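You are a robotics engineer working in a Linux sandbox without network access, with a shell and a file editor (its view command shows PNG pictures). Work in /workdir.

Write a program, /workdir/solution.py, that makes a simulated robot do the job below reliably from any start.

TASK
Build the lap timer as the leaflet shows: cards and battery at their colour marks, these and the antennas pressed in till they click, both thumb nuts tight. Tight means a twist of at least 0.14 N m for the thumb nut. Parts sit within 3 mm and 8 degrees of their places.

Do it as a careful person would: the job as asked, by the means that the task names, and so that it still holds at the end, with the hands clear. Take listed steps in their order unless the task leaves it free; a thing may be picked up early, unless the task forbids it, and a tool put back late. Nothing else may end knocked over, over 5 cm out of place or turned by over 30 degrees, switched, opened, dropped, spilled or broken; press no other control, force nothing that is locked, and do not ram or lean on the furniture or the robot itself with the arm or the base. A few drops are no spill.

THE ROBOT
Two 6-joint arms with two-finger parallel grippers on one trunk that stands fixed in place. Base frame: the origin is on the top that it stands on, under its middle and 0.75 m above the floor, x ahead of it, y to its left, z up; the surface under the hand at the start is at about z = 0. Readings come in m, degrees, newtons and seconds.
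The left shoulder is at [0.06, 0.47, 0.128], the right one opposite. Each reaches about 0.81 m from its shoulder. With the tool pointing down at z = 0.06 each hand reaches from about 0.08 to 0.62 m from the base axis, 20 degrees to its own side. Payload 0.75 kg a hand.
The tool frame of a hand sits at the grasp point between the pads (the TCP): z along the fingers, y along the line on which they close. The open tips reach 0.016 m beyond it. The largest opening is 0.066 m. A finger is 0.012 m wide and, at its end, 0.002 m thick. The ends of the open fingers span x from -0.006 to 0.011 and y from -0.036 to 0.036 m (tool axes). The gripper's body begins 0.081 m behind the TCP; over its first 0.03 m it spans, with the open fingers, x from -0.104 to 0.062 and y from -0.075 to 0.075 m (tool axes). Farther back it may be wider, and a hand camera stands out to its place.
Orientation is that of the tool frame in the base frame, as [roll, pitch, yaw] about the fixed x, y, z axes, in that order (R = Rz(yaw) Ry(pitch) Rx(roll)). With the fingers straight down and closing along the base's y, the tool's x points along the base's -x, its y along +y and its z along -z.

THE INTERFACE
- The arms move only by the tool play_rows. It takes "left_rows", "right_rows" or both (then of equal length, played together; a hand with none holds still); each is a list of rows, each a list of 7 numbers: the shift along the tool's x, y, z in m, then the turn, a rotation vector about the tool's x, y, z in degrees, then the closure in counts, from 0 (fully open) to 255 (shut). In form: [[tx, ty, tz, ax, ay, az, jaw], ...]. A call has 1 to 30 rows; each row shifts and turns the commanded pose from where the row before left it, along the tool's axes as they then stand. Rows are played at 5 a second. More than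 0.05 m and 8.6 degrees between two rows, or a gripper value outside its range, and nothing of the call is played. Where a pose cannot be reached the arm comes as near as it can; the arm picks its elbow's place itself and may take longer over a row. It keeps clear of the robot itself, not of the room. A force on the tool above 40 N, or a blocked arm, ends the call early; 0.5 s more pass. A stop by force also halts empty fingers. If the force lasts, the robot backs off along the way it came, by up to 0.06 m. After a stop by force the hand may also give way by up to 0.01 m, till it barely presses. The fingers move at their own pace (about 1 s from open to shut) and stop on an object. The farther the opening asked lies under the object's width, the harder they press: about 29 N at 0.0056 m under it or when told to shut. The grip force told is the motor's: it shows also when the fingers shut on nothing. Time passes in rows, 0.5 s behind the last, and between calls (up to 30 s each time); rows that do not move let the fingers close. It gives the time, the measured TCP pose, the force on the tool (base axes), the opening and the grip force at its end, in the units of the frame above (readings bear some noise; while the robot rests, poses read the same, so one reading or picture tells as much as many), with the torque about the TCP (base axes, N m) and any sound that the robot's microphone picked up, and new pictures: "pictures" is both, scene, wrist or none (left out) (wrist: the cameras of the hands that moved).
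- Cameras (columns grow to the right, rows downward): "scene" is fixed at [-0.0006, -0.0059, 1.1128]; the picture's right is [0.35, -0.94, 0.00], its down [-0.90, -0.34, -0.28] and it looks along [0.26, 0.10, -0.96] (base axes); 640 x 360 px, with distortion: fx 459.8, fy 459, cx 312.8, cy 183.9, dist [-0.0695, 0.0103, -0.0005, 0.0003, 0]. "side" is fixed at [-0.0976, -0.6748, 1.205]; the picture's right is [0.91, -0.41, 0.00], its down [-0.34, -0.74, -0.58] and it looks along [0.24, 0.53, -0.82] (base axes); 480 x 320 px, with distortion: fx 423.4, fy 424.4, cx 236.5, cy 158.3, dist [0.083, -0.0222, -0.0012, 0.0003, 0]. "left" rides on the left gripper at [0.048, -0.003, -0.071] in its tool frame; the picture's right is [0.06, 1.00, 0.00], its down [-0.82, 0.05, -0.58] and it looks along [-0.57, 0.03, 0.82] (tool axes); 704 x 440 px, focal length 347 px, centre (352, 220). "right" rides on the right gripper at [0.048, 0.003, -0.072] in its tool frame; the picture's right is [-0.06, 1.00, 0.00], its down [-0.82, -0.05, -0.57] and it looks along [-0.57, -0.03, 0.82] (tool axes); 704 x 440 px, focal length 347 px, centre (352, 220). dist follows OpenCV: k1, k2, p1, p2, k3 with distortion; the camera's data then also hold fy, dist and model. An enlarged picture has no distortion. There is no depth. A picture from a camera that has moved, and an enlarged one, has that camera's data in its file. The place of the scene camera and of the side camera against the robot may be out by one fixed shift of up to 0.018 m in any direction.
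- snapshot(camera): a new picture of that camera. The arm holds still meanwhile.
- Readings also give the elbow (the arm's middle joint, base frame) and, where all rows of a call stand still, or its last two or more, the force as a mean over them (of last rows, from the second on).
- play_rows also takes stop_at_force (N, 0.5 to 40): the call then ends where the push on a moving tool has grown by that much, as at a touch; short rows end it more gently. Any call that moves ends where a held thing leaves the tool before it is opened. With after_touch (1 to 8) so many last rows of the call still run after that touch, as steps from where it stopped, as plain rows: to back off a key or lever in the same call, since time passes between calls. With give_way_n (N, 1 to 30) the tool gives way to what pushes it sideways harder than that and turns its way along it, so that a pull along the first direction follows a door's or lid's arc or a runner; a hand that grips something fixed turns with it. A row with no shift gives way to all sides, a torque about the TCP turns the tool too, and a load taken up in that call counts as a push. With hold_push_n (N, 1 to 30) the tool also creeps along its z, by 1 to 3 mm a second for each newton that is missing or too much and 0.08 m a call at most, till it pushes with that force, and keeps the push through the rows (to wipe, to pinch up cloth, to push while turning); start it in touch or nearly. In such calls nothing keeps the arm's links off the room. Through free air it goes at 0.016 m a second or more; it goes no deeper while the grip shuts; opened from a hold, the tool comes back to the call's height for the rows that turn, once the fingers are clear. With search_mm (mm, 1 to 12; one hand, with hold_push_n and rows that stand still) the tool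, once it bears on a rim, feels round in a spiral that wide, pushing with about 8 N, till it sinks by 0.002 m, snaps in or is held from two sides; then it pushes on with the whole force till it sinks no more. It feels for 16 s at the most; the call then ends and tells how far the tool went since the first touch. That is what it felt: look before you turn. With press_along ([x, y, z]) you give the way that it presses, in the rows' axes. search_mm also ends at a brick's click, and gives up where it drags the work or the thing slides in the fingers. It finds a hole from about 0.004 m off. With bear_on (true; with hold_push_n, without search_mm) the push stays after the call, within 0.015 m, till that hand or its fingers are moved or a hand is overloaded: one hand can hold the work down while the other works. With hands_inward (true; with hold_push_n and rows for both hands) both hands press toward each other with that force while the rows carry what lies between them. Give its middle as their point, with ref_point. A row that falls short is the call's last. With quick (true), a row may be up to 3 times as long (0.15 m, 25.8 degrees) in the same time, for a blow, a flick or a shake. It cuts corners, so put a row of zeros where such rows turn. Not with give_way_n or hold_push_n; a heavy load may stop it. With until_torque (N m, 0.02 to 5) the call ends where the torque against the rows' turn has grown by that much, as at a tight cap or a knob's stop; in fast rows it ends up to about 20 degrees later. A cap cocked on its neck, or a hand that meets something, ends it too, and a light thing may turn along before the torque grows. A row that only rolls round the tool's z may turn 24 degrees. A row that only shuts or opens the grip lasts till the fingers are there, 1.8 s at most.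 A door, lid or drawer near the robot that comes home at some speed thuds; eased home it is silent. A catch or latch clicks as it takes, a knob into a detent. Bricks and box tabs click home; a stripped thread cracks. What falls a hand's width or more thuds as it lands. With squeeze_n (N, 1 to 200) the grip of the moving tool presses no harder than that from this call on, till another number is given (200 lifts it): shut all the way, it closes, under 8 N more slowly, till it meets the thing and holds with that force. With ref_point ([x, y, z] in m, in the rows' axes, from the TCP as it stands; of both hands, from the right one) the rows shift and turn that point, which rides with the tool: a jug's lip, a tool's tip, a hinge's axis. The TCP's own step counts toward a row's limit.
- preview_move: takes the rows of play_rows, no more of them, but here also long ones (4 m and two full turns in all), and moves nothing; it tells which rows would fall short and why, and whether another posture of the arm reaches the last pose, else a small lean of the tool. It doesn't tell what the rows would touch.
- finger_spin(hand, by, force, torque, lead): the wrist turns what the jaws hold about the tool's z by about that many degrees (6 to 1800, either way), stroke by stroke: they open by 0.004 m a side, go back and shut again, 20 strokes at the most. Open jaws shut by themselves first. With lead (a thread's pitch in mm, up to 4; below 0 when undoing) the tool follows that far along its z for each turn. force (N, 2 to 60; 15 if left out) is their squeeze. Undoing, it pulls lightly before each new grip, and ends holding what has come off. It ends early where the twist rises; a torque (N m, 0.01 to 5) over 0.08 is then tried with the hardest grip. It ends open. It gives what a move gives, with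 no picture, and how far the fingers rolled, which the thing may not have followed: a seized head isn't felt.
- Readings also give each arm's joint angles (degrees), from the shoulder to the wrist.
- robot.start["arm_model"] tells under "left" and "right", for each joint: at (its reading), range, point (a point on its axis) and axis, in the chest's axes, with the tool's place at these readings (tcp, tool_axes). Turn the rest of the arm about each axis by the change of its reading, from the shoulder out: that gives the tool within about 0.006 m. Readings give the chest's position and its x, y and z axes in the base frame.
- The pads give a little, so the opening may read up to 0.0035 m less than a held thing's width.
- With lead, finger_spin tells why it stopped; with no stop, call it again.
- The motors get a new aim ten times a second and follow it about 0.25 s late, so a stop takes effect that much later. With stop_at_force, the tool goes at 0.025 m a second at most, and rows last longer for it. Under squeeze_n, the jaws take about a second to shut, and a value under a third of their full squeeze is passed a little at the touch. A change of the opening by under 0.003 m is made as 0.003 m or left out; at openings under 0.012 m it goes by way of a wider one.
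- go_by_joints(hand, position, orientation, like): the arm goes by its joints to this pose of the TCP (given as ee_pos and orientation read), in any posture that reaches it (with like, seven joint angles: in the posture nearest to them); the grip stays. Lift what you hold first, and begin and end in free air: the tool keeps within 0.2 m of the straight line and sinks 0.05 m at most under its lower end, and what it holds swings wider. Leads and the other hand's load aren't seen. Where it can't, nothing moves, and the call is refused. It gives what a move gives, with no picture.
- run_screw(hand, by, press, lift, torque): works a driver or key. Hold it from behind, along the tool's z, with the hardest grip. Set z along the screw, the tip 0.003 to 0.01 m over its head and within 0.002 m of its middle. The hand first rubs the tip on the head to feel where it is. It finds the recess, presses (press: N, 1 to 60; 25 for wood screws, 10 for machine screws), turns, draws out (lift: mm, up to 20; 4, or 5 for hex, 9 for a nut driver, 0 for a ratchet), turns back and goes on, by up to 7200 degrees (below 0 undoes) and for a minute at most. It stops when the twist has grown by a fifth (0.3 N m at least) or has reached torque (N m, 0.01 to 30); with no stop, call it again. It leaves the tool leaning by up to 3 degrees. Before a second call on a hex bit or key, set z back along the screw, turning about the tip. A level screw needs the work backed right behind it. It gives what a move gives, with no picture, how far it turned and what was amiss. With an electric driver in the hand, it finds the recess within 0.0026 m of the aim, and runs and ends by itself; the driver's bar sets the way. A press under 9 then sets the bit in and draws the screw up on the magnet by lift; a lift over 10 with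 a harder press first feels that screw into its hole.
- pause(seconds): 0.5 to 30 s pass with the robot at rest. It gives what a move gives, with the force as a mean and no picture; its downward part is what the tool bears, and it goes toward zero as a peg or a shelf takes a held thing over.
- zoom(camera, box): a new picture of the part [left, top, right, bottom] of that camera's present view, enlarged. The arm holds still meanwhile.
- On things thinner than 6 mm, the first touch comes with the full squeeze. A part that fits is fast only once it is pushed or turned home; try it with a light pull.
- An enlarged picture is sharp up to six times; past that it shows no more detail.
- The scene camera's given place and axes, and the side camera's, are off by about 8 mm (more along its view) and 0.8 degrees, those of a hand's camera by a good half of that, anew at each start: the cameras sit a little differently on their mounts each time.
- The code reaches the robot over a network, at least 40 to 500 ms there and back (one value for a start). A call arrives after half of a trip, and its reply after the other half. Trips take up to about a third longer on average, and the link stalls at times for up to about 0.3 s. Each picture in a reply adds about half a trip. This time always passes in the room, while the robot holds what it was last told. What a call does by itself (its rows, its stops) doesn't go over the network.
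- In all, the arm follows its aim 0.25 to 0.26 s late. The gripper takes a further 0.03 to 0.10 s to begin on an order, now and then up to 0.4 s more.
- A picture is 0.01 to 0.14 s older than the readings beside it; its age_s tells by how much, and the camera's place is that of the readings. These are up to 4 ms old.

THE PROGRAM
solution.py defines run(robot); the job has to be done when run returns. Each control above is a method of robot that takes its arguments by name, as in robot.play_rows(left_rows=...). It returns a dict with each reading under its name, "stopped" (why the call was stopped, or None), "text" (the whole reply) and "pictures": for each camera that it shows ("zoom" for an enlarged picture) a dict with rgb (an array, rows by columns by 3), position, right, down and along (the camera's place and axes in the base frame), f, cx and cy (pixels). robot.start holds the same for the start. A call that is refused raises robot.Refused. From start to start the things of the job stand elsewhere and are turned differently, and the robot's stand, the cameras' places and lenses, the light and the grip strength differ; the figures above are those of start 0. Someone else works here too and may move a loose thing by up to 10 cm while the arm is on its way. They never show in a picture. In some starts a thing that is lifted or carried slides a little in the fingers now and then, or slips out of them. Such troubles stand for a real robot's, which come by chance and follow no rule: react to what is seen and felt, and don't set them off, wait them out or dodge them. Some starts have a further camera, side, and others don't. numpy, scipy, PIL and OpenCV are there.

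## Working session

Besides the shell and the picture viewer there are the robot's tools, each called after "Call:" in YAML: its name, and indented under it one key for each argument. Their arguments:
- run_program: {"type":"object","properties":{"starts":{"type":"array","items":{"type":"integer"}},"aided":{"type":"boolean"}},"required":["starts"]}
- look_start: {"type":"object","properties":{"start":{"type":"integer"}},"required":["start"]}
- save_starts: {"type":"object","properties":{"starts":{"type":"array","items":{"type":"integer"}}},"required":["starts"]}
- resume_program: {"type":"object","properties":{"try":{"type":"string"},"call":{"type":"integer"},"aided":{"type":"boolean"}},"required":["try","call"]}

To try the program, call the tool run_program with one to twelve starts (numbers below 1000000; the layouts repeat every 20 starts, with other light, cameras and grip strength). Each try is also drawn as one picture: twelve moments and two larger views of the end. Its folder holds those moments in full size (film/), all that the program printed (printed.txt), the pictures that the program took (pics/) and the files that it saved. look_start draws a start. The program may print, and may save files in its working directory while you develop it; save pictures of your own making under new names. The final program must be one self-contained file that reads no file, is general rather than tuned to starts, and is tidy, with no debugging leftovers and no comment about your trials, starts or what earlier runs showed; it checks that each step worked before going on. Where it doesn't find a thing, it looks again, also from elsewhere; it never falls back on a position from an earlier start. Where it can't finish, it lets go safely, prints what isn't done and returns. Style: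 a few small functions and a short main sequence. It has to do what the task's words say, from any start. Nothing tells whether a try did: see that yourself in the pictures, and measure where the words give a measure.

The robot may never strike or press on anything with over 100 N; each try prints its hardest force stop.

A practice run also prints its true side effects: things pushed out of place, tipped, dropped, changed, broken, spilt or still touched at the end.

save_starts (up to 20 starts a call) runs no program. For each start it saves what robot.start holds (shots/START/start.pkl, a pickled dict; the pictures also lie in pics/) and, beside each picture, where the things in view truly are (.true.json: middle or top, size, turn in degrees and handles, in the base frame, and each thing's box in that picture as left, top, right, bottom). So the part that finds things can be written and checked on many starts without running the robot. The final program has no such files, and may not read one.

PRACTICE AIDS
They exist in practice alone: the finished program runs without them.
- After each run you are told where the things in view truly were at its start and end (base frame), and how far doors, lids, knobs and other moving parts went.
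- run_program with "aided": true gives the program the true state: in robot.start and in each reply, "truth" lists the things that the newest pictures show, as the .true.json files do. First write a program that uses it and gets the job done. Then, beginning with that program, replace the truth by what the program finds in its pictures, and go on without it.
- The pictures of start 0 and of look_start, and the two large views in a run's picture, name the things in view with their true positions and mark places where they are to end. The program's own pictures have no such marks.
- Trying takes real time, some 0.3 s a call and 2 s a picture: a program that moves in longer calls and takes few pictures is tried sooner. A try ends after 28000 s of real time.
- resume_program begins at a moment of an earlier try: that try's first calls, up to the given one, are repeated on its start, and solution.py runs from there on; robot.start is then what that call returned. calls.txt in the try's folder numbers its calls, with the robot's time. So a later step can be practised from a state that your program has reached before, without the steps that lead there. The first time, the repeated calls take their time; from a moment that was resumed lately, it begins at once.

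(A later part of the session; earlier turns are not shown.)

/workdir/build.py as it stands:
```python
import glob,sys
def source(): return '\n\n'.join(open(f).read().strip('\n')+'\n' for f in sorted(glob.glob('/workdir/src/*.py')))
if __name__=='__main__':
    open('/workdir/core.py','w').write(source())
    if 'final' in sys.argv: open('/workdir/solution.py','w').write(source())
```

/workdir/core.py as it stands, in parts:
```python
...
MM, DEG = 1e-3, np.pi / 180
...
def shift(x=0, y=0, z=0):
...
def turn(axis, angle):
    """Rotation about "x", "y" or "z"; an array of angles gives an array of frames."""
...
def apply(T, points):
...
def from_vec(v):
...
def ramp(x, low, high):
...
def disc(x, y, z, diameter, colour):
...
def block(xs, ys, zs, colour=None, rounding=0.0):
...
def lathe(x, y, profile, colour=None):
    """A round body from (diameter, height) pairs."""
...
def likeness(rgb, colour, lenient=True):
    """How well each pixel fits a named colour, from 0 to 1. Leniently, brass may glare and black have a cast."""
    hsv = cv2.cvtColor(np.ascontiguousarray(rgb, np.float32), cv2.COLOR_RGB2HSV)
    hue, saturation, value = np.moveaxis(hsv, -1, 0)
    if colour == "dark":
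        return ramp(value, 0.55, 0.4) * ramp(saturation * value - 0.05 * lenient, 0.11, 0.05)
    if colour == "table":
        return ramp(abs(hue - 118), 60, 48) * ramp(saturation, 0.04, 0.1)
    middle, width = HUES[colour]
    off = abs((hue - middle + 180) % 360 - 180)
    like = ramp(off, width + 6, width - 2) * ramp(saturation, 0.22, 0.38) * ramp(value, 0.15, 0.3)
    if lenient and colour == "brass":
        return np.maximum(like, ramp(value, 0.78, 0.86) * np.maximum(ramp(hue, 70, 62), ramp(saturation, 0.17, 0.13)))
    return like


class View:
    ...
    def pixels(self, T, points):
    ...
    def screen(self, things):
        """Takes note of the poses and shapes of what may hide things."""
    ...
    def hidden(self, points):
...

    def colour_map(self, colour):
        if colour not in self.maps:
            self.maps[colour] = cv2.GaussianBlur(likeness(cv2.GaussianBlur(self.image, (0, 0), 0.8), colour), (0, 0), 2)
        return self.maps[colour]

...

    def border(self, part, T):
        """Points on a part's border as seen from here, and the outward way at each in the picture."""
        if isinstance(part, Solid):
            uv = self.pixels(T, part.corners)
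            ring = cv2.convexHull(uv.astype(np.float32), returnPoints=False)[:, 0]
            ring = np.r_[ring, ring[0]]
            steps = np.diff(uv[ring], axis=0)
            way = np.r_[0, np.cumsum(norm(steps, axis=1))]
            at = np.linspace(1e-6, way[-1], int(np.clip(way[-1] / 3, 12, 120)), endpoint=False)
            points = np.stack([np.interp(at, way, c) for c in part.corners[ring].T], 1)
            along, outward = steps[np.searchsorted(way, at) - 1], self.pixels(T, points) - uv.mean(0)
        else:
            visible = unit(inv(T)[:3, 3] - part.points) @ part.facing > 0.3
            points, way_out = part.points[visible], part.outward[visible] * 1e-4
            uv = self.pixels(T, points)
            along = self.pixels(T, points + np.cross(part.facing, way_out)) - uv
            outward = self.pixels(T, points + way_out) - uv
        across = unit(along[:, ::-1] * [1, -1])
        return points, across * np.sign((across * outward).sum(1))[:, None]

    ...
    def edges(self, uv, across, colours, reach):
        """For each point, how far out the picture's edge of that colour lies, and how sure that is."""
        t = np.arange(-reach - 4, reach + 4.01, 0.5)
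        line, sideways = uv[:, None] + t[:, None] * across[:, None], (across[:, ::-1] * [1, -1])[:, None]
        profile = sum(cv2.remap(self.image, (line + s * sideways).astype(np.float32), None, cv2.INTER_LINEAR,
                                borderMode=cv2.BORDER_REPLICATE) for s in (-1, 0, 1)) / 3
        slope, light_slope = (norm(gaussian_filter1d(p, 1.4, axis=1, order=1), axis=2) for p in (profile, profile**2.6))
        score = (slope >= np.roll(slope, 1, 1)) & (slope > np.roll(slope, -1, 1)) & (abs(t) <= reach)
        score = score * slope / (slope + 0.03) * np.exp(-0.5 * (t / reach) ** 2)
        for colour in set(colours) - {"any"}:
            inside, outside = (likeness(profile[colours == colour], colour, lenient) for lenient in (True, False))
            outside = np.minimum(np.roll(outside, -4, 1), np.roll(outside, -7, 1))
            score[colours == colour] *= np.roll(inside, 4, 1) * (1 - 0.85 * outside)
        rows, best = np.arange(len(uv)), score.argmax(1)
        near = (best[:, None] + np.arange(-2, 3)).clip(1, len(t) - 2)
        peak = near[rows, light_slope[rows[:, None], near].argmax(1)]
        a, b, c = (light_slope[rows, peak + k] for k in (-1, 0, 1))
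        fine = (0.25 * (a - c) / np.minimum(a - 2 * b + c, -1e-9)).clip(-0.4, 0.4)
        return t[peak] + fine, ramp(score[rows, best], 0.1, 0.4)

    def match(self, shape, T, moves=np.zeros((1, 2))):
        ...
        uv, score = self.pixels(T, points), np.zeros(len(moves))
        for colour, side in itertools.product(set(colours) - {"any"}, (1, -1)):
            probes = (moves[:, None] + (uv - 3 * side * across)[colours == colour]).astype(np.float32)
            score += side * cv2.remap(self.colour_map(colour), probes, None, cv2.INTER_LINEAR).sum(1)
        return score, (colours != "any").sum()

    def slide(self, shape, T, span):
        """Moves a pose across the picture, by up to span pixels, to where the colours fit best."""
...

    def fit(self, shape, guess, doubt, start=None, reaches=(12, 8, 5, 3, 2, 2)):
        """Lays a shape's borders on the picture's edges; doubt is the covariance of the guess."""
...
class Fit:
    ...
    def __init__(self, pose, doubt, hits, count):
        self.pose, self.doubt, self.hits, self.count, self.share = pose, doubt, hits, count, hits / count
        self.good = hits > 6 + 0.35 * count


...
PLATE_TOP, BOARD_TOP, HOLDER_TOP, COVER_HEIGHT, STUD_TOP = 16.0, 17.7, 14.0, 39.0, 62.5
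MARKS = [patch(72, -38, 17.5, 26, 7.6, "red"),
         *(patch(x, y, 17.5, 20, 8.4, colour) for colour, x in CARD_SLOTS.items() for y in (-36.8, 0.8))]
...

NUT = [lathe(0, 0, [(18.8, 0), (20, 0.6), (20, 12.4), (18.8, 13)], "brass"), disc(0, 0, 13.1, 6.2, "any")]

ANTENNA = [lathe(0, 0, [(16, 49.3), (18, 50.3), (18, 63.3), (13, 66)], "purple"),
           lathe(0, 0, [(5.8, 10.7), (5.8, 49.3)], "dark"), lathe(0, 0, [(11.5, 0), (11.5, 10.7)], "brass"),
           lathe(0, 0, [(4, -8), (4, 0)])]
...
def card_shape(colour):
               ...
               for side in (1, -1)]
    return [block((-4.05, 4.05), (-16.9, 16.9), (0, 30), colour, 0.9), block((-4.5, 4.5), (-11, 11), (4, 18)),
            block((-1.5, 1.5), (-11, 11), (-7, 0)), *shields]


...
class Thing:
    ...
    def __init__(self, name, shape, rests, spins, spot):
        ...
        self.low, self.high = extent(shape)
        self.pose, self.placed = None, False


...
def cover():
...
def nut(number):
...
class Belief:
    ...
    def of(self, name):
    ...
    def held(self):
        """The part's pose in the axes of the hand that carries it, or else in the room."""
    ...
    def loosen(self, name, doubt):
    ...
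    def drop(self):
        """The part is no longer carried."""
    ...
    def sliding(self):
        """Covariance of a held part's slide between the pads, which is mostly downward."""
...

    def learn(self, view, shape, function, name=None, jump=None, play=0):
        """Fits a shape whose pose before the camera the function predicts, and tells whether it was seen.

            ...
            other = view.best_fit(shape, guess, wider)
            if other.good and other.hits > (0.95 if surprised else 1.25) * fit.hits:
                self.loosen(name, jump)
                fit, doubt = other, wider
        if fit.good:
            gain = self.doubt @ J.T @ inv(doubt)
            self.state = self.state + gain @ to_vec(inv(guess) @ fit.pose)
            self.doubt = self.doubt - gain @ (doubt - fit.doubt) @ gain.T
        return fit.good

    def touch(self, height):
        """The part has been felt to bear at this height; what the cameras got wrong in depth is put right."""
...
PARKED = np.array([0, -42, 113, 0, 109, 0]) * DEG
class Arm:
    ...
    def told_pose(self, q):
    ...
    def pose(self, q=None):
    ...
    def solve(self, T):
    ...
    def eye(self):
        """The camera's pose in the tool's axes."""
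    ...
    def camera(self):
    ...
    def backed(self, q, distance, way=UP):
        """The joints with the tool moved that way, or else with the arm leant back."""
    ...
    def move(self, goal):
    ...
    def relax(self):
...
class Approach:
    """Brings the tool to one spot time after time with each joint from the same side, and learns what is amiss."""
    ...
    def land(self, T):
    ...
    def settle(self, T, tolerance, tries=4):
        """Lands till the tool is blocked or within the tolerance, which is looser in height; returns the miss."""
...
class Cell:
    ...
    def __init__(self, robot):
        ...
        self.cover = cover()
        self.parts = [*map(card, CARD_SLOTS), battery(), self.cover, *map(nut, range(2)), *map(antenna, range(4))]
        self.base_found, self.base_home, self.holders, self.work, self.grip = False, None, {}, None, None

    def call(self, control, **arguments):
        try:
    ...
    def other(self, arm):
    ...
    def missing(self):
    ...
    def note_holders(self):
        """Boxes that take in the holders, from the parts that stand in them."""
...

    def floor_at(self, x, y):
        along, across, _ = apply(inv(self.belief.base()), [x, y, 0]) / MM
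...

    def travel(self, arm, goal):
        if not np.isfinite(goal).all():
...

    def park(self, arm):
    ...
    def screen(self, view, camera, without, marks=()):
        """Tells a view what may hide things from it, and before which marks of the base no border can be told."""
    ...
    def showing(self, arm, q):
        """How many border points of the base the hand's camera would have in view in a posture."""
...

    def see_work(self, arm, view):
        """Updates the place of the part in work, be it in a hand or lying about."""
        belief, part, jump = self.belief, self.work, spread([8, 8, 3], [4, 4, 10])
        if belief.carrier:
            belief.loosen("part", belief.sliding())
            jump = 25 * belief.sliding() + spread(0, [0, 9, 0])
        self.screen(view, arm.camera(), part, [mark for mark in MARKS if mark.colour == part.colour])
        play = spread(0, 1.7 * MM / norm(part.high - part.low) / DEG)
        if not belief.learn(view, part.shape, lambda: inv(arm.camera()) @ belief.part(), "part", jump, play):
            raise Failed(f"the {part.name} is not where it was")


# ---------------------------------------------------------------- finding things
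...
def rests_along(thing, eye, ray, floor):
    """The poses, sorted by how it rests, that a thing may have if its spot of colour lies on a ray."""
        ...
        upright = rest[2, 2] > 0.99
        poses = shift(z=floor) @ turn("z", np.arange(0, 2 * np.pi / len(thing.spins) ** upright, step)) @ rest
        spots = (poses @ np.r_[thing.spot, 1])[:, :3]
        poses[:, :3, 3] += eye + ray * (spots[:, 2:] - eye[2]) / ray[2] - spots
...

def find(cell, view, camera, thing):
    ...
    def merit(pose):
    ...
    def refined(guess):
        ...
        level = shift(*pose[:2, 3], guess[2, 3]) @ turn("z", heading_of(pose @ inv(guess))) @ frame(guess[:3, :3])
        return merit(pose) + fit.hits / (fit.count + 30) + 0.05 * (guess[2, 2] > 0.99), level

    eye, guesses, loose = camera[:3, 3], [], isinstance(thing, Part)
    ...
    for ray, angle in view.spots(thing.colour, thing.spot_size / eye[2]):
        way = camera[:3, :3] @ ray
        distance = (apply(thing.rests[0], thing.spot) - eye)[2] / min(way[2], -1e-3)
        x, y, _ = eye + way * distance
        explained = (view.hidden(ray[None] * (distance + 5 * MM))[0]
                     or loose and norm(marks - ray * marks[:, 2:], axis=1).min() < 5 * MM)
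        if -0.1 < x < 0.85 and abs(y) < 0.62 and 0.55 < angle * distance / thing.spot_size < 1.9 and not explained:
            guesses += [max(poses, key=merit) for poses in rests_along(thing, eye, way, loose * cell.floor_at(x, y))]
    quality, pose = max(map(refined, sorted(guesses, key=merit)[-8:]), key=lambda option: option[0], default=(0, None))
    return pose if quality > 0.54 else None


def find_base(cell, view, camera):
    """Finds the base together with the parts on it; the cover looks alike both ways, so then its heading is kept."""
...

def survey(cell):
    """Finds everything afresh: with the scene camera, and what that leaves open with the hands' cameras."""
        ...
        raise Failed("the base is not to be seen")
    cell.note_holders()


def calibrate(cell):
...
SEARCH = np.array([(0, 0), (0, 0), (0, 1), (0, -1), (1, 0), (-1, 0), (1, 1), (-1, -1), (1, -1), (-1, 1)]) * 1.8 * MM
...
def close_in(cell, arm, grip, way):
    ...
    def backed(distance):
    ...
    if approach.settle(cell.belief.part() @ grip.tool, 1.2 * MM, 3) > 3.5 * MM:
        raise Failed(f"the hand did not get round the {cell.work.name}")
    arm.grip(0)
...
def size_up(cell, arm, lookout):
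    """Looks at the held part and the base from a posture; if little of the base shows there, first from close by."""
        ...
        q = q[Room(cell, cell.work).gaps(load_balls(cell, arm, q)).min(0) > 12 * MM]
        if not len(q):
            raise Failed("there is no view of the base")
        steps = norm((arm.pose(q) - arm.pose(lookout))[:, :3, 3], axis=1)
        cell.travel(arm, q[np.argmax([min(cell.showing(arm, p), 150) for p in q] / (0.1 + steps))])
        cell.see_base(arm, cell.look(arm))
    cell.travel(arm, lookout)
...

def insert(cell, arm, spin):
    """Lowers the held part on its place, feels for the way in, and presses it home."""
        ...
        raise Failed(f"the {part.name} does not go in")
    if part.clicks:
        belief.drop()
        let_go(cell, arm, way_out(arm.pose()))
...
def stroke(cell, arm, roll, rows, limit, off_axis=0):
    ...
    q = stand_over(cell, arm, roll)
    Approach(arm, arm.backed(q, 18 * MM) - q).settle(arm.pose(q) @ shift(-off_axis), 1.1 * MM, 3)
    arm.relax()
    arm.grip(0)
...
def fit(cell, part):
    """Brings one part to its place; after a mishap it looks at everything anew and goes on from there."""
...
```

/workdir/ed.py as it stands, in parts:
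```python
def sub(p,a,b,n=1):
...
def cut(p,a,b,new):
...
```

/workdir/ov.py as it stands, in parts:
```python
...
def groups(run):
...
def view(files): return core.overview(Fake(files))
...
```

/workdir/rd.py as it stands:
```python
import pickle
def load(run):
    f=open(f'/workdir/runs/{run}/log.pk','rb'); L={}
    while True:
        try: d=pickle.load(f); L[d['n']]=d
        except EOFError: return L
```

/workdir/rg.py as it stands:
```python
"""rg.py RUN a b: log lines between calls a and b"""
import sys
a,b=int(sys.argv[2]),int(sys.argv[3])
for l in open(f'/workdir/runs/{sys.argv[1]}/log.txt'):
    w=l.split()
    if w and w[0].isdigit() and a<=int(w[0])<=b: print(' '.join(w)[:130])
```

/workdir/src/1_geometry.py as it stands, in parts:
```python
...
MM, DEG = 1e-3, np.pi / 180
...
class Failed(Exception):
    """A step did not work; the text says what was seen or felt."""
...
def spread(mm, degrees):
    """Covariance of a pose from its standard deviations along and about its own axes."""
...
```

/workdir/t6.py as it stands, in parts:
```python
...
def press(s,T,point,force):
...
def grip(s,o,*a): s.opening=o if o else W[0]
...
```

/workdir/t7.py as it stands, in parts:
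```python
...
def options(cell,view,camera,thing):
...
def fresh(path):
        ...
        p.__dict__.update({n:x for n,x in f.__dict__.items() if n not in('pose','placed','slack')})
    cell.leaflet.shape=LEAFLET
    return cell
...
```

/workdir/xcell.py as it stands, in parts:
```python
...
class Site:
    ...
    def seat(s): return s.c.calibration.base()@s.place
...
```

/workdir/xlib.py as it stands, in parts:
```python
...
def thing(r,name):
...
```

```bash
cd /workdir && python3 rg.py 031_start231 291 326 | grep -v land; python3 rg.py 031_start226 267 296 | grep -v land;  python3 tile.py v/a.png 2 0.5 runs/031_start231/d0309_base.jpg runs/031_start231/d0325_base.jpg runs/031_start231/d0938_cover.jpg runs/031_start228/d0883_cover.jpg
```

```text
291 see base 525/759 -0.3 0.1 2.0 -0.1 -0.1 0.2 | res -0.5 0.1 1.6 -0.0 -0.1 0.0
291 base 329.6 -46.1 6.8 | le_(522,-23) co(371,309) th(305,-182) th(405,-395) an(424,-314) an(425,-218) an(424,-267) an(425,-170) 
291 t419 TAKE cover left w58 tilt30 at 371.1 309.2 0.0
294 see cover 265/267 -1.0 -0.3 0.0 0.0 0.4 -0.1 | res -0.0 -0.0 0.0 0.0 0.1 -0.0
298 see cover 254/267 0.2 -0.2 0.2 0.1 0.1 0.0 | res 0.0 -0.0 0.1 0.1 0.0 0.0
302 shut 57.4
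304 t459 INSERT
309 see base 0/8 BAD J0 0.0 0.0 0.0 -0.0 0.0 0.0 | res 0.0 0.0 0.0 -0.0 0.0 0.0
309 FAILED the base is not where it was
309 t470 STAND_BACK
311 t473 SURVEY
322 see base 520/759 -0.5 0.0 1.7 -0.0 -0.1 0.1 | res -0.4 0.1 1.4 -0.0 -0.0 0.0
322 base 329.6 -46.3 6.9 | le_(521,-23) co_(171,462) th(305,-182) th(405,-395) an(424,-314) an(425,-218) an(424,-266) an(425,-170)
322 t477 INSERT
325 see base 0/8 BAD J0 0.0 -0.0 0.0 -0.0 -0.0 -0.0 | res 0.0 -0.0 0.0 -0.0 -0.0 -0.0
325 FAILED the base is not where it was
325 t500 STAND_BACK
267 t367 CHECKPOINT 5
267 t367 TAKE cover left w58 tilt15 at 369.4 214.4 0.0
272 see cover 305/307 -1.1 -0.2 -0.1 -0.1 -0.0 0.4 | res -0.0 -0.0 -0.1 -0.0 -0.0 0.0
277 see cover 292/293 -0.0 -0.2 0.1 0.2 -0.1 -0.1 | res 0.0 -0.0 0.1 0.1 -0.0 -0.0
281 shut 57.4
283 ! go_by_joints stopped (left hand): the held thing left the tool; the commanded pose is now the measured one
283 FAILED stopped (left hand): the held thing left the tool; the commanded pose is now the measured one
283 t387 STAND_BACK
286 t390 SURVEY
296 see base 477/714 -0.8 -0.0 -6.0 0.1 0.3 -0.2 | res -0.6 0.2 -4.3 0.0 0.1 -0.0
296 base 288.5 -55.7 -174.7 | le_(456,-11) co(369,214) th(172,-201) th(105,-109) an(361,-299) an(350,-252) an(373,-346) an(339,-20
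296 t392 TAKE cover left w58 tilt15 at 369.5 214.4 0.0
```

View /workdir/v/a.png

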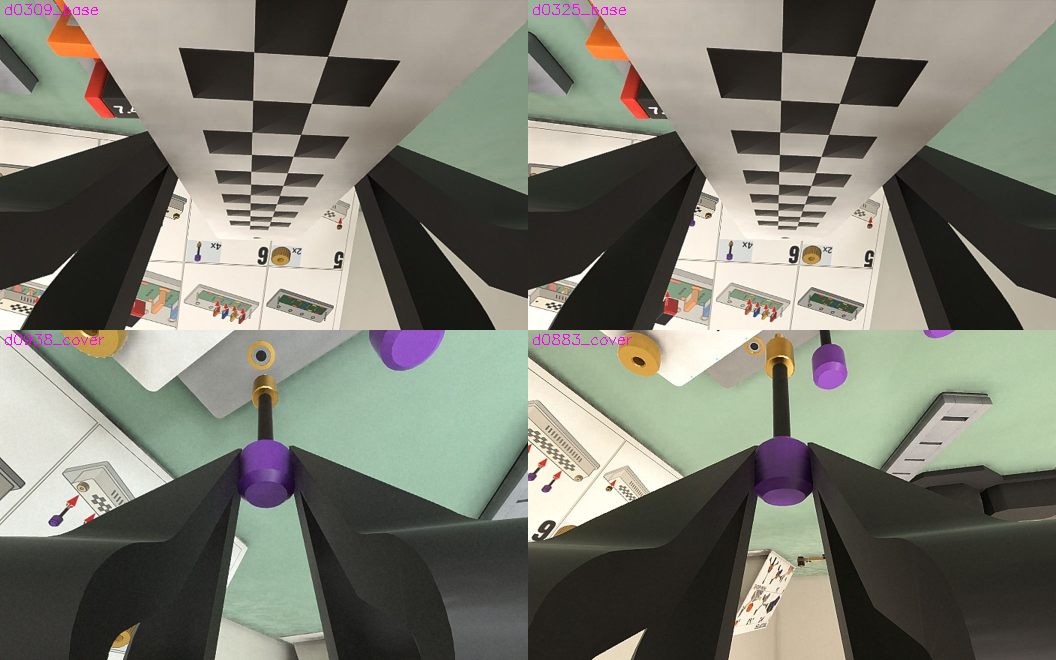

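```bash
cd /workdir && cat ed.py && cp core.py keep/core_031.py && python3 - <<'E'
from ed import *
sub('4','''NUT = [lathe(0, 0, [(18.8, 0), (20, 0.6), (20, 12.4), (18.8, 13)], "brass"), disc(0, 0, 13.1, 6.2, "any")]''',
'''NUT = [lathe(0, 0, [(17.8, 0), (18.8, 0.6), (18.8, 11), (18.5, 12.8)], "brass"), disc(0, 0, 12.9, 6.3, "any")]''')
sub('4','block((-4.5, 4.5), (-11, 11), (4, 18)),','block((-4.5, 4.5), (-11, 11), (-0.5, 18)),')
sub('3','np.maximum(ramp(hue, 70, 62), ramp(saturation, 0.17, 0.13)))','np.maximum(ramp(hue, 84, 74), ramp(saturation, 0.14, 0.09)))')
cut('3','    def colour_map(self, colour):','    def border(','''    def colour_maps(self, colour):
        """The likeness to a colour across the picture; for brass both with and without its glare."""
        if colour not in self.maps:
            soft = cv2.GaussianBlur(self.image, (0, 0), 0.8)
            self.maps[colour] = [cv2.GaussianBlur(likeness(soft, colour, lenient), (0, 0), 2)
                                 for lenient in {True, colour != "brass"}]
        return self.maps[colour]

    def spots(self, colour, angle):
        """Rays to the middles of the spots of a colour, and their sizes as angles; angle is the size looked for."""
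        for like, level in itertools.product(self.colour_maps(colour), (0.15, 0.32, 0.6)):
            blurred = cv2.GaussianBlur(like, (0, 0), angle * self.focal / 11)
            _, _, stats, middles = cv2.connectedComponentsWithStats(np.uint8(blurred > level))
            rays = np.c_[(middles[1:] - self.centre) / self.focal, np.ones(len(middles) - 1)]
            yield from zip(rays, np.sqrt(stats[1:, cv2.CC_STAT_AREA]) / self.focal)

''')
cut('3','        for colour, side in itertools.product(set(colours)','        return score, (colours','''        for colour in set(colours) - {"any"}:
            inner, outer = (np.float32(moves[:, None] + (uv + side * across)[colours == colour]) for side in (-3, 3))
            score += np.max([(cv2.remap(like, inner, None, cv2.INTER_LINEAR) - cv2.remap(like, outer, None, cv2.INTER_LINEAR)).sum(1)
                             for like in self.colour_maps(colour)], 0)
''')
cut('7','    def floor_at(self','    def travel(','''    def platforms(self):
        """The boxes, in mm, on which a thing may come to lie."""
        base = self.belief.base()
        return [*self.holders.values(), (base, (-128, -56, 0), (128, 56, PLATE_TOP))] + self.cover.placed * [
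            (base @ self.cover.seat, self.cover.low / MM, self.cover.high / MM)]

    def floor_under(self, eye, way):
        """The height of the surface that bears a small thing seen that way."""
        floors = [0]
        for T, low, high in self.platforms():
            top = T[2, 3] + high[2] * MM
            x, y, _ = apply(inv(T), eye + way * (top + 6 * MM - eye[2]) / way[2]) / MM
            floors.append(top * (low[0] < x < high[0] and low[1] < y < high[1]))
        return max(floors)

''')
sub('7','''        self.base_found, self.base_home, self.holders, self.work, self.grip = False, None, {}, None, None
''','''        self.base_found, self.base_home, self.holders, self.work, self.grip = False, None, {}, None, None
        self.decoys = []
''')
sub('8','''        poses = shift(z=floor) @ turn("z", np.arange(0, 2 * np.pi / len(thing.spins) ** upright, step)) @ rest
''','''        headings = turn("z", np.arange(0, 2 * np.pi / len(thing.spins) ** upright, step))
        poses = shift(z=max(floor - upright * rest[2, 3], 0)) @ headings @ rest
''')
sub('8','''        return merit(pose) + fit.hits / (fit.count + 30) + 0.05 * (guess[2, 2] > 0.99), level
''','''        refuted = any(name == thing.colour and norm(place - pose[:2, 3]) < 25 * MM for name, place in cell.decoys)
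        return merit(pose) + fit.hits / (fit.count + 30) + 0.05 * (guess[2, 2] > 0.99) - 0.22 * refuted, level
''')
cut('8','        way = camera[:3, :3] @ ray','    quality, pose = max(','''        way = camera[:3, :3] @ ray
        if way[2] > -0.1:
            continue
        floor = cell.floor_under(eye, way) if loose else 0
        distance = (max(thing.rests[0][2, 3], floor) + thing.rests[0][2, :3] @ thing.spot - eye[2]) / way[2]
        x, y, _ = eye + way * distance
        explained = (view.hidden(ray[None] * (distance + 4 * MM))[0]
                     or loose and norm(marks - ray * marks[:, 2:], axis=1).min() < 5 * MM)
        if -0.1 < x < 0.85 and abs(y) < 0.62 and 0.55 < angle * distance / thing.spot_size < 1.9 and not explained:
            guesses += [max(poses, key=merit) for poses in rests_along(thing, eye, way, floor)]
''')
E
python3 build.py; sed -i 's/^    cell.leaflet.shape=LEAFLET$/    cell.leaflet.shape=LEAFLET; cell.decoys=[]/' t7.py; export OMP_NUM_THREADS=1; python3 t7.py 0 > v/a.txt & python3 t7.py 1 > v/b.txt; wait; cat v/a.txt v/b.txt | sort
```

```text
def sub(p,a,b,n=1):
    import glob
    p=glob.glob(f'/workdir/src/{p}*')[0] if '/' not in p else p
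    s=open(p).read(); assert s.count(a)>=1,(p,a); assert n==0 or s.count(a)==n,(p,a,s.count(a)); open(p,'w').write(s.replace(a,b))
def cut(p,a,b,new):
    import glob
    p=glob.glob(f'/workdir/src/{p}*')[0]; s=open(p).read(); i=s.index(a); j=s.index(b,i+1) if b else len(s); open(p,'w').write(s[:i]+new+s[j:])
028_start201 N0.92 N0.92
028_start202 N0.96
028_start203 N0.97 N0.95
028_start204 N0.94
028_start205 N0.90 N0.89
028_start209 N0.92 N0.90
028_start212 N0.95 N0.90
028_start213 N0.94 N0.94
028_start214 N0.89 N0.87
028_start219 N0.95 N0.94
031_start224 N0.94 N0.94
031_start226 N0.92 N0.91
031_start227 N0.93 N0.83
031_start228 N0.96 N0.94
031_start229 N0.94
031_start230 N0.97 N0.91
031_start231 N1.00 N0.94
031_start232 N1.00 N0.96
031_start233 N0.99 N0.91
031_start239 N0.92 N0.90
```

```bash
cd /workdir && python3 - <<'E'
from ed import *
cut('3','    def spots(self','    def border(','''    def spots(self, colour, angle):
        """Rays to the middles of the spots of a colour, and their sizes as angles; angle is the size looked for."""
        found = {}
        for like, level in itertools.product(self.colour_maps(colour), (0.15, 0.32, 0.6)):
            blurred = cv2.GaussianBlur(like, (0, 0), angle * self.focal / 11)
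            _, _, stats, middles = cv2.connectedComponentsWithStats(np.uint8(blurred > level))
            for middle, size in zip(middles[1:], np.sqrt(stats[1:, cv2.CC_STAT_AREA]) / self.focal):
                found.setdefault(tuple(middle // 4), []).append((np.r_[(middle - self.centre) / self.focal, 1], size))
        return [min(alike, key=lambda spot: abs(spot[1] - angle)) for alike in found.values()]

''')
sub('8','sorted(guesses, key=merit)[-8:]','sorted(guesses, key=merit)[-10:]')
E
python3 build.py; cat > t13.py <<'E'
"""false nut candidates with the true nuts known; run:index of overview"""
import t7,ov,sys
from t7 import *
for a in sys.argv[1:]:
    run,k,ck=a.split(':'); cell=fresh(f'runs/{run}/ck_{ck}.pk'); G=ov.groups(run); v=ov.view(list(G.values())[int(k)]); cam=v.told_pose@from_vec(cell.belief.of('scene'))
    for arm in cell.arms: arm.q=PARKED
    cell.belief.carrier=None
    if ck!='0': cell.base_found=False; core.find_base(cell,v,cam.copy)
    extra=[nut(0),nut(0),nut(0)]; cell.parts=[p for p in cell.parts if p.placed or p.colour!='brass']+extra; out=[]
    for p in extra:
        o=options(cell,v,cam,p)
        if not o: break
        q,p.pose=max(o,key=lambda o:o[0]); out.append('(%.0f,%.0f,%.0f)%.2f'%(*p.pose[:3,3]/MM,q)+'_'*(p.pose[2,2]<.9))
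    print(a,*out,flush=True)
E
export OMP_NUM_THREADS=1; python3 t13.py 031_start227:1:0 031_start227:3:6 031_start230:2:6 031_start230:4:6 031_start230:6:7 031_start230:7:7 031_start233:2:7 031_start229:2:7 > v/a.txt & python3 t13.py 031_start224:1:0 031_start226:1:0 031_start228:1:0 031_start229:1:0 031_start231:1:0 031_start232:1:0 031_start239:1:0 028_start205:1:0 028_start209:1:0 028_start213:1:0 > v/b.txt; wait; cat v/a.txt v/b.txt
```

```text
Traceback (most recent call last):
  File "/workdir/t13.py", line 13, in <module>
    q,p.pose=max(o,key=lambda o:o[0]); out.append('(%.0f,%.0f,%.0f)%.2f'%(*p.pose[:3,3]/MM,q)+'_'*(p.pose[2,2]<.9))
                                                                                              ~~~^^~~~~~~~~~~~~~~~
TypeError: can't multiply sequence by non-int of type 'numpy.bool'
Traceback (most recent call last):
  File "/workdir/t13.py", line 13, in <module>
    q,p.pose=max(o,key=lambda o:o[0]); out.append('(%.0f,%.0f,%.0f)%.2f'%(*p.pose[:3,3]/MM,q)+'_'*(p.pose[2,2]<.9))
                                                                                              ~~~^^~~~~~~~~~~~~~~~
TypeError: can't multiply sequence by non-int of type 'numpy.bool'
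```

```bash
cd /workdir && sed -i "s/'_'\*(p.pose\[2,2\]<.9)/'_'*int(p.pose[2,2]<.9)/" t13.py; cat > t13.sh <<'E'
export OMP_NUM_THREADS=1; python3 t13.py 031_start227:1:0 031_start227:3:6 031_start230:2:6 031_start230:4:6 031_start230:6:7 031_start230:7:7 031_start233:2:7 031_start229:2:7 > v/a.txt & python3 t13.py 031_start224:1:0 031_start226:1:0 031_start228:1:0 031_start229:1:0 031_start231:1:0 031_start232:1:0 031_start239:1:0 028_start205:1:0 028_start209:1:0 028_start213:1:0 > v/b.txt; wait; cat v/a.txt v/b.txt
E
sh t13.sh
```

```text
031_start227:1:0 (134,-263,-0)0.93 (271,-292,-0)0.83 (231,559,-0)0.77
031_start227:3:6 (135,-265,-0)0.93 (272,-294,-0)0.83 (231,556,-0)0.77
031_start230:2:6 (39,-320,-0)0.98 (229,-222,-0)0.91 (225,557,-0)0.75
031_start230:4:6 (229,-222,-0)0.91 (288,-13,55)0.86 (225,557,-0)0.75
031_start230:6:7 (289,-16,55)0.86 (225,558,-0)0.74 (210,589,-0)0.61
031_start230:7:7 (289,-16,55)0.86 (225,558,-0)0.75 (210,589,-0)0.61
031_start233:2:7 (39,60,-0)0.93 (185,551,-0)0.66 (170,589,-0)0.58
031_start229:2:7 (164,-372,-0)0.93 (244,505,-0)0.68 (231,538,-0)0.64
031_start224:1:0 (242,-361,-0)0.94 (277,-307,-0)0.94 (292,559,-0)0.70
031_start226:1:0 (105,-108,-0)0.92 (171,-200,-0)0.91
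031_start228:1:0 (230,-131,-0)0.96 (242,-180,-0)0.94 (-52,100,-0)0.25
031_start229:1:0 (141,-143,-0)1.01 (164,-371,-0)0.94 (244,506,-0)0.68
031_start231:1:0 (305,-182,-0)1.00 (405,-396,-0)0.94 (285,554,-0)0.64
031_start232:1:0 (157,-389,-0)1.00 (244,-326,-0)0.96 (237,560,-0)0.67
031_start239:1:0 (170,-400,-0)0.92 (265,-282,-0)0.90 (289,513,-0)0.77
028_start205:1:0 (195,-139,-0)0.90 (107,-192,-0)0.89 (350,-162,14)0.46
028_start209:1:0 (140,-143,-0)0.93 (163,-372,-0)0.90 (244,513,-0)0.74
028_start213:1:0 (168,-282,-0)0.94 (59,-199,-0)0.94 (178,567,-0)0.69
```

```bash
cd /workdir && python3 - <<'E'
from ed import *
sub('3','''    def slide(self, shape, T, span):''','''    def mottle(self, T, points):
        """How much the picture's brightness varies among some points."""
        return cv2.remap(self.image, np.float32(self.pixels(T, points))[None], None, cv2.INTER_LINEAR).mean(2).std()

    def slide(self, shape, T, span):''')
sub('4','''        self.pose, self.placed = None, False
''','''        self.plain = disc(0, 0, 12, 13, None).points if shape is NUT else self.spot[None]
        self.pose, self.placed = None, False
''')
sub('8','''        return merit(pose) + fit.hits / (fit.count + 30) + 0.05 * (guess[2, 2] > 0.99) - 0.22 * refuted, level
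''','''        against = 0.22 * refuted + 0.35 * ramp(view.mottle(fit.pose, thing.plain), 0.05, 0.12)
        return merit(pose) + fit.hits / (fit.count + 30) + 0.05 * (guess[2, 2] > 0.99) - against, level
''')
E
python3 build.py; sed -i 's/^    cell.leaflet.shape=LEAFLET; /    cell.leaflet.shape=LEAFLET; cell.leaflet.plain=cell.leaflet.spot[None]; /' t7.py; sh t13.sh
```

```text
031_start227:1:0 (134,-263,-0)0.93 (271,-292,-0)0.83 (231,559,-0)0.42
031_start227:3:6 (135,-265,-0)0.93 (272,-294,-0)0.83 (231,556,-0)0.42
031_start230:2:6 (39,-320,-0)0.98 (229,-222,-0)0.91 (225,557,-0)0.40
031_start230:4:6 (229,-222,-0)0.91 (288,-13,55)0.86 (225,557,-0)0.40
031_start230:6:7 (289,-16,55)0.86 (225,558,-0)0.39 (210,589,-0)0.26
031_start230:7:7 (289,-16,55)0.86 (225,558,-0)0.40 (210,589,-0)0.26
031_start233:2:7 (39,60,-0)0.93 (185,551,-0)0.31 (170,589,-0)0.23
031_start229:2:7 (164,-372,-0)0.93 (214,585,10)0.37_ (244,505,-0)0.33
031_start224:1:0 (242,-361,-0)0.94 (277,-307,-0)0.94 (292,559,-0)0.35
031_start226:1:0 (105,-108,-0)0.92 (171,-200,-0)0.91
031_start228:1:0 (230,-131,-0)0.96 (242,-180,-0)0.94 (-45,96,10)0.11_
031_start229:1:0 (141,-143,-0)1.01 (164,-371,-0)0.94 (214,586,10)0.38_
031_start231:1:0 (305,-182,-0)1.00 (405,-396,-0)0.94 (285,554,-0)0.29
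031_start232:1:0 (157,-389,-0)1.00 (244,-326,-0)0.96 (237,560,-0)0.32
031_start239:1:0 (170,-400,-0)0.92 (265,-282,-0)0.90 (289,513,-0)0.42
028_start205:1:0 (195,-139,-0)0.90 (107,-192,-0)0.89 (350,-162,14)0.46
028_start209:1:0 (140,-143,-0)0.93 (163,-372,-0)0.90 (244,513,-0)0.39
028_start213:1:0 (168,-282,-0)0.94 (59,-199,-0)0.94 (175,599,10)0.44_
```

```bash
cd /workdir && python3 - <<'E'
from ed import *
sub('3','''        self.good = hits > 6 + 0.35 * count
''','''
    def good(self, least):
        return self.hits > 6 + least * self.count
''')
sub('5','def learn(self, view, shape, function, name=None, jump=None, play=0):','def learn(self, view, shape, function, name=None, jump=None, play=0, least=0.35):')
sub('5','if other.good and','if other.good(least) and')
sub('5','        if fit.good:\n','        if fit.good(least):\n')
sub('5','        return fit.good\n','        return fit.good(least)\n')
cut('7','    def see_work(',None,'''    def see_work(self, arm, view):
        """Updates the place of the part in work, be it in a hand or lying about."""
        belief, part, jump, least = self.belief, self.work, spread([8, 8, 3], [4, 4, 10]), 0.47
        if belief.carrier:
            belief.loosen("part", belief.sliding())
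            jump, least = 25 * belief.sliding() + spread(0, [0, 9, 0]), 0.35
        self.screen(view, arm.camera(), part, [mark for mark in MARKS if mark.colour == part.colour])
        play = spread(0, 1.7 * MM / norm(part.high - part.low) / DEG)
        if not belief.learn(view, part.shape, lambda: inv(arm.camera()) @ belief.part(), "part", jump, play, least):
            self.decoys.append((part.colour, belief.part()[:2, 3]))
            raise Failed(f"the {part.name} is not where it was")
''')
sub('8','''    cell.note_holders()

''','''    if cell.missing():
        cell.decoys.clear()
    take_nearest_first(cell)
    cell.note_holders()

''')
sub('8','''def survey(cell):''','''def take_nearest_first(cell):
    """Sorts the places of parts that are alike, so that one that has fallen on the base is cleared away first."""
    for shape in (NUT, ANTENNA):
        alike = [part for part in cell.parts if part.shape is shape and not part.placed and part.pose is not None]
        poses = sorted((part.pose for part in alike), key=lambda pose: norm((pose - cell.belief.base())[:2, 3]))
        for part, pose in zip(alike, poses):
            part.pose = pose


def survey(cell):''')
sub('9','''        raise Failed(f"the hand did not get round the {cell.work.name}")''','''        grip.cost += 1
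        raise Failed(f"the hand did not get round the {cell.work.name}")''')
sub('9','''        if not len(q):
            raise Failed("there is no view of the base")
        steps = norm((arm.pose(q) - arm.pose(lookout))[:, :3, 3], axis=1)
        cell.travel(arm, q[np.argmax([min(cell.showing(arm, p), 150) for p in q] / (0.1 + steps))])
''','''        shown = np.array([min(cell.showing(arm, p), 150) for p in q])
        if shown.max(initial=0) < 30:
            cell.grip.cost += 10
            raise Failed("there is no view of the base")
        steps = norm((arm.pose(q) - arm.pose(lookout))[:, :3, 3], axis=1)
        cell.travel(arm, q[np.argmax(shown / (0.1 + steps))])
''')
cut('9','def insert(cell','    if part.clicks:\n        belief.drop()','''def feel_stud(cell, approach, goal):
    """Rests the nut's face on the stud's tip, to learn the height from which it has to sink."""
    part = cell.work
    approach.press(goal, cell.belief.held()[:3, 3], 4)
    if cell.belief.part()[2, 3] > part.seat[2, 3] + part.rim - 4 * MM:
        cell.belief.touch(part.seat[2, 3] + part.rim)
    return False


def insert(cell, arm, spin):
    """Lowers the held part on its place, feels for the way in, and presses it home."""
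    belief, part = cell.belief, cell.work

    def tool(height, x=0, y=0):
        return belief.base() @ shift(x, y, height) @ part.seat @ spin @ inv(belief.held())

    cell.park(cell.other(arm))
    cell.heard = ""
    approach = Approach(arm, arm.backed(arm.solve(tool(part.rim)), part.hover + 2 * MM) - arm.solve(tool(part.rim)))
    probes = [(feel_stud, spin[:2, 1] * 5.5 * MM)] * part.slack
    for probe, (x, y) in probes + [(pressed_home if part.clicks else lowered_on, offset) for offset in SEARCH]:
        size_up(cell, arm, arm.backed(arm.solve(tool(part.rim + part.hover)), 15 * MM))
        approach.settle(tool(part.rim + 5 * MM, x, y), 0.7 * MM, 3)
        approach.land(tool(part.rim - 2 * MM, x, y))
        if probe(cell, approach, tool(part.rim - 2 * MM, x, y)):
            break
        arm.relax()
        arm.move(arm.backed(arm.q, part.hover))
    else:
        cell.grip.cost += 10
        raise Failed(f"the {part.name} does not go in")
''')
sub('9','''    Approach(arm, arm.backed(q, 18 * MM) - q).settle(arm.pose(q) @ shift(-off_axis), 1.1 * MM, 3)
''','''    if Approach(arm, arm.backed(q, 18 * MM) - q).settle(arm.pose(q) @ shift(-off_axis), 1.1 * MM, 3) > 6 * MM:
        raise Failed(f"the hand did not get round the {cell.work.name}")
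''')
E
python3 build.py; cat t6.py | head -60; grep -n "^def ramp" -A3 src/1_geometry.py
```

```text
"""kinematic dry run"""
from offline import *
import sys,core
core.FRICTION[:]=0; core.SAG[:]=0
def go(s,aim):
    if not np.isfinite(aim).all(): raise Failed('out of reach')
    if not in_range(aim): LOG.append('LIMIT%s'%(aim/DEG).round())
    s.aim=s.q=aim; N[0]+=1
Arm.go=go
def press(s,T,point,force):
    if force>15: s.arm.cell.heard+='snap'; LOG.append(f'q{s.arm.q[2]/DEG:.0f}')
Approach.press=press
def grip(s,o,*a): s.opening=o if o else W[0]
Arm.grip=grip
Cell.look=lambda s,a:None; Cell.see_base=Cell.see_work=lambda *a:None
ci=core.close_in
def close_in_(cell,arm,grip,way):
    W[0]=grip.width; T=cell.belief.part()@grip.tool
    LOG.append(f"{arm.name[0].upper()}w{grip.width/MM:.0f}t{np.arccos(min(1,-T[2,2]))/DEG:.0f}{'c' if T[2,0]<-.1 else ''}"); ci(cell,arm,grip,way)
core.close_in=close_in_
rl=core.release
def release_(cell,arm):
    T=arm.pose(); g=Room(cell,cell.work).gaps(arm.balls(arm.q,cell.grip.opening)).min()
    LOG.append(f">t{np.arccos(min(1,-T[2,2]))/DEG:.0f}g{g/MM:.0f}"); return rl(cell,arm)
core.release=release_
def tighten_(cell):
    cell.belief.follow(cell.place_of(cell.work),spread(1,1)); _,arm,a,b=turning_post(cell,cell.place_of(cell.work))
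    if not arm: LOG.append('SLIDE'); return make_room(cell)
    LOG.append(f'T{arm.name[0]}{abs(a-b)/DEG:.0f}')
    cell.park(cell.other(arm)); arm.grip(NUT_OPENING); cell.travel(arm, arm.backed(stand_over(cell, arm, a), 22 * MM)); arm.q=arm.backed(stand_over(cell, arm, a+np.sign(b-a)*40*DEG), 22 * MM); cell.work.slack=False
core.tighten=tighten_
def drag(s,T):
    d=(T-s.pose())[:2,3]; LOG.append(str((d/MM).round())); s.cell.belief.of('base')[:2]+=d; s.q=s.aim=s.solve(T)
Arm.drag=drag; core.survey=lambda c:[c.park(a) for a in c.arms]
su=core.size_up
def size_up_(cell,arm,q):
    n=cell.showing(arm,q)
    if n<=40:
        sb=Cell.see_base; Cell.see_base=lambda c,a,v: LOG.append(f'P{c.showing(a,a.q)}'); su(cell,arm,q); Cell.see_base=sb
    else: su(cell,arm,q)
core.size_up=size_up_
W=[0]
for k in map(int,sys.argv[1:]):
    cell=pickle.load(open(f'v/cell{k}.pk','rb')); t0=time.time(); LOG=[]; N=[0]
    fresh=Cell(Fake(k))
    for p,f in zip(cell.parts,fresh.parts): p.__dict__.update({n:x for n,x in f.__dict__.items() if n!="pose"})
    cell.base_home=cell.belief.base()
    for a,f in zip(cell.arms,fresh.arms): a.lens=f.lens
    try:
        for arm in cell.arms:
            V=viewpoints(cell, arm, apply(cell.belief.base(), [0, 0, BOARD_TOP * MM]), 0.21, 5); LOG.append(str(len(V)))
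            for q in V: cell.travel(arm,q)
            cell.park(arm)
    except Failed as e: LOG.append('CAL FAIL '+str(e))
    for part in cell.parts:
        LOG.append(' '+part.name[:2]+':'); cell.work=part
        try:
            for i in range(8):
                if part.done(): break
                advance(cell,part)
61:def ramp(x, low, high):
62-    return np.clip((x - low) / (high - low), 0, 1)
63-
64-
```

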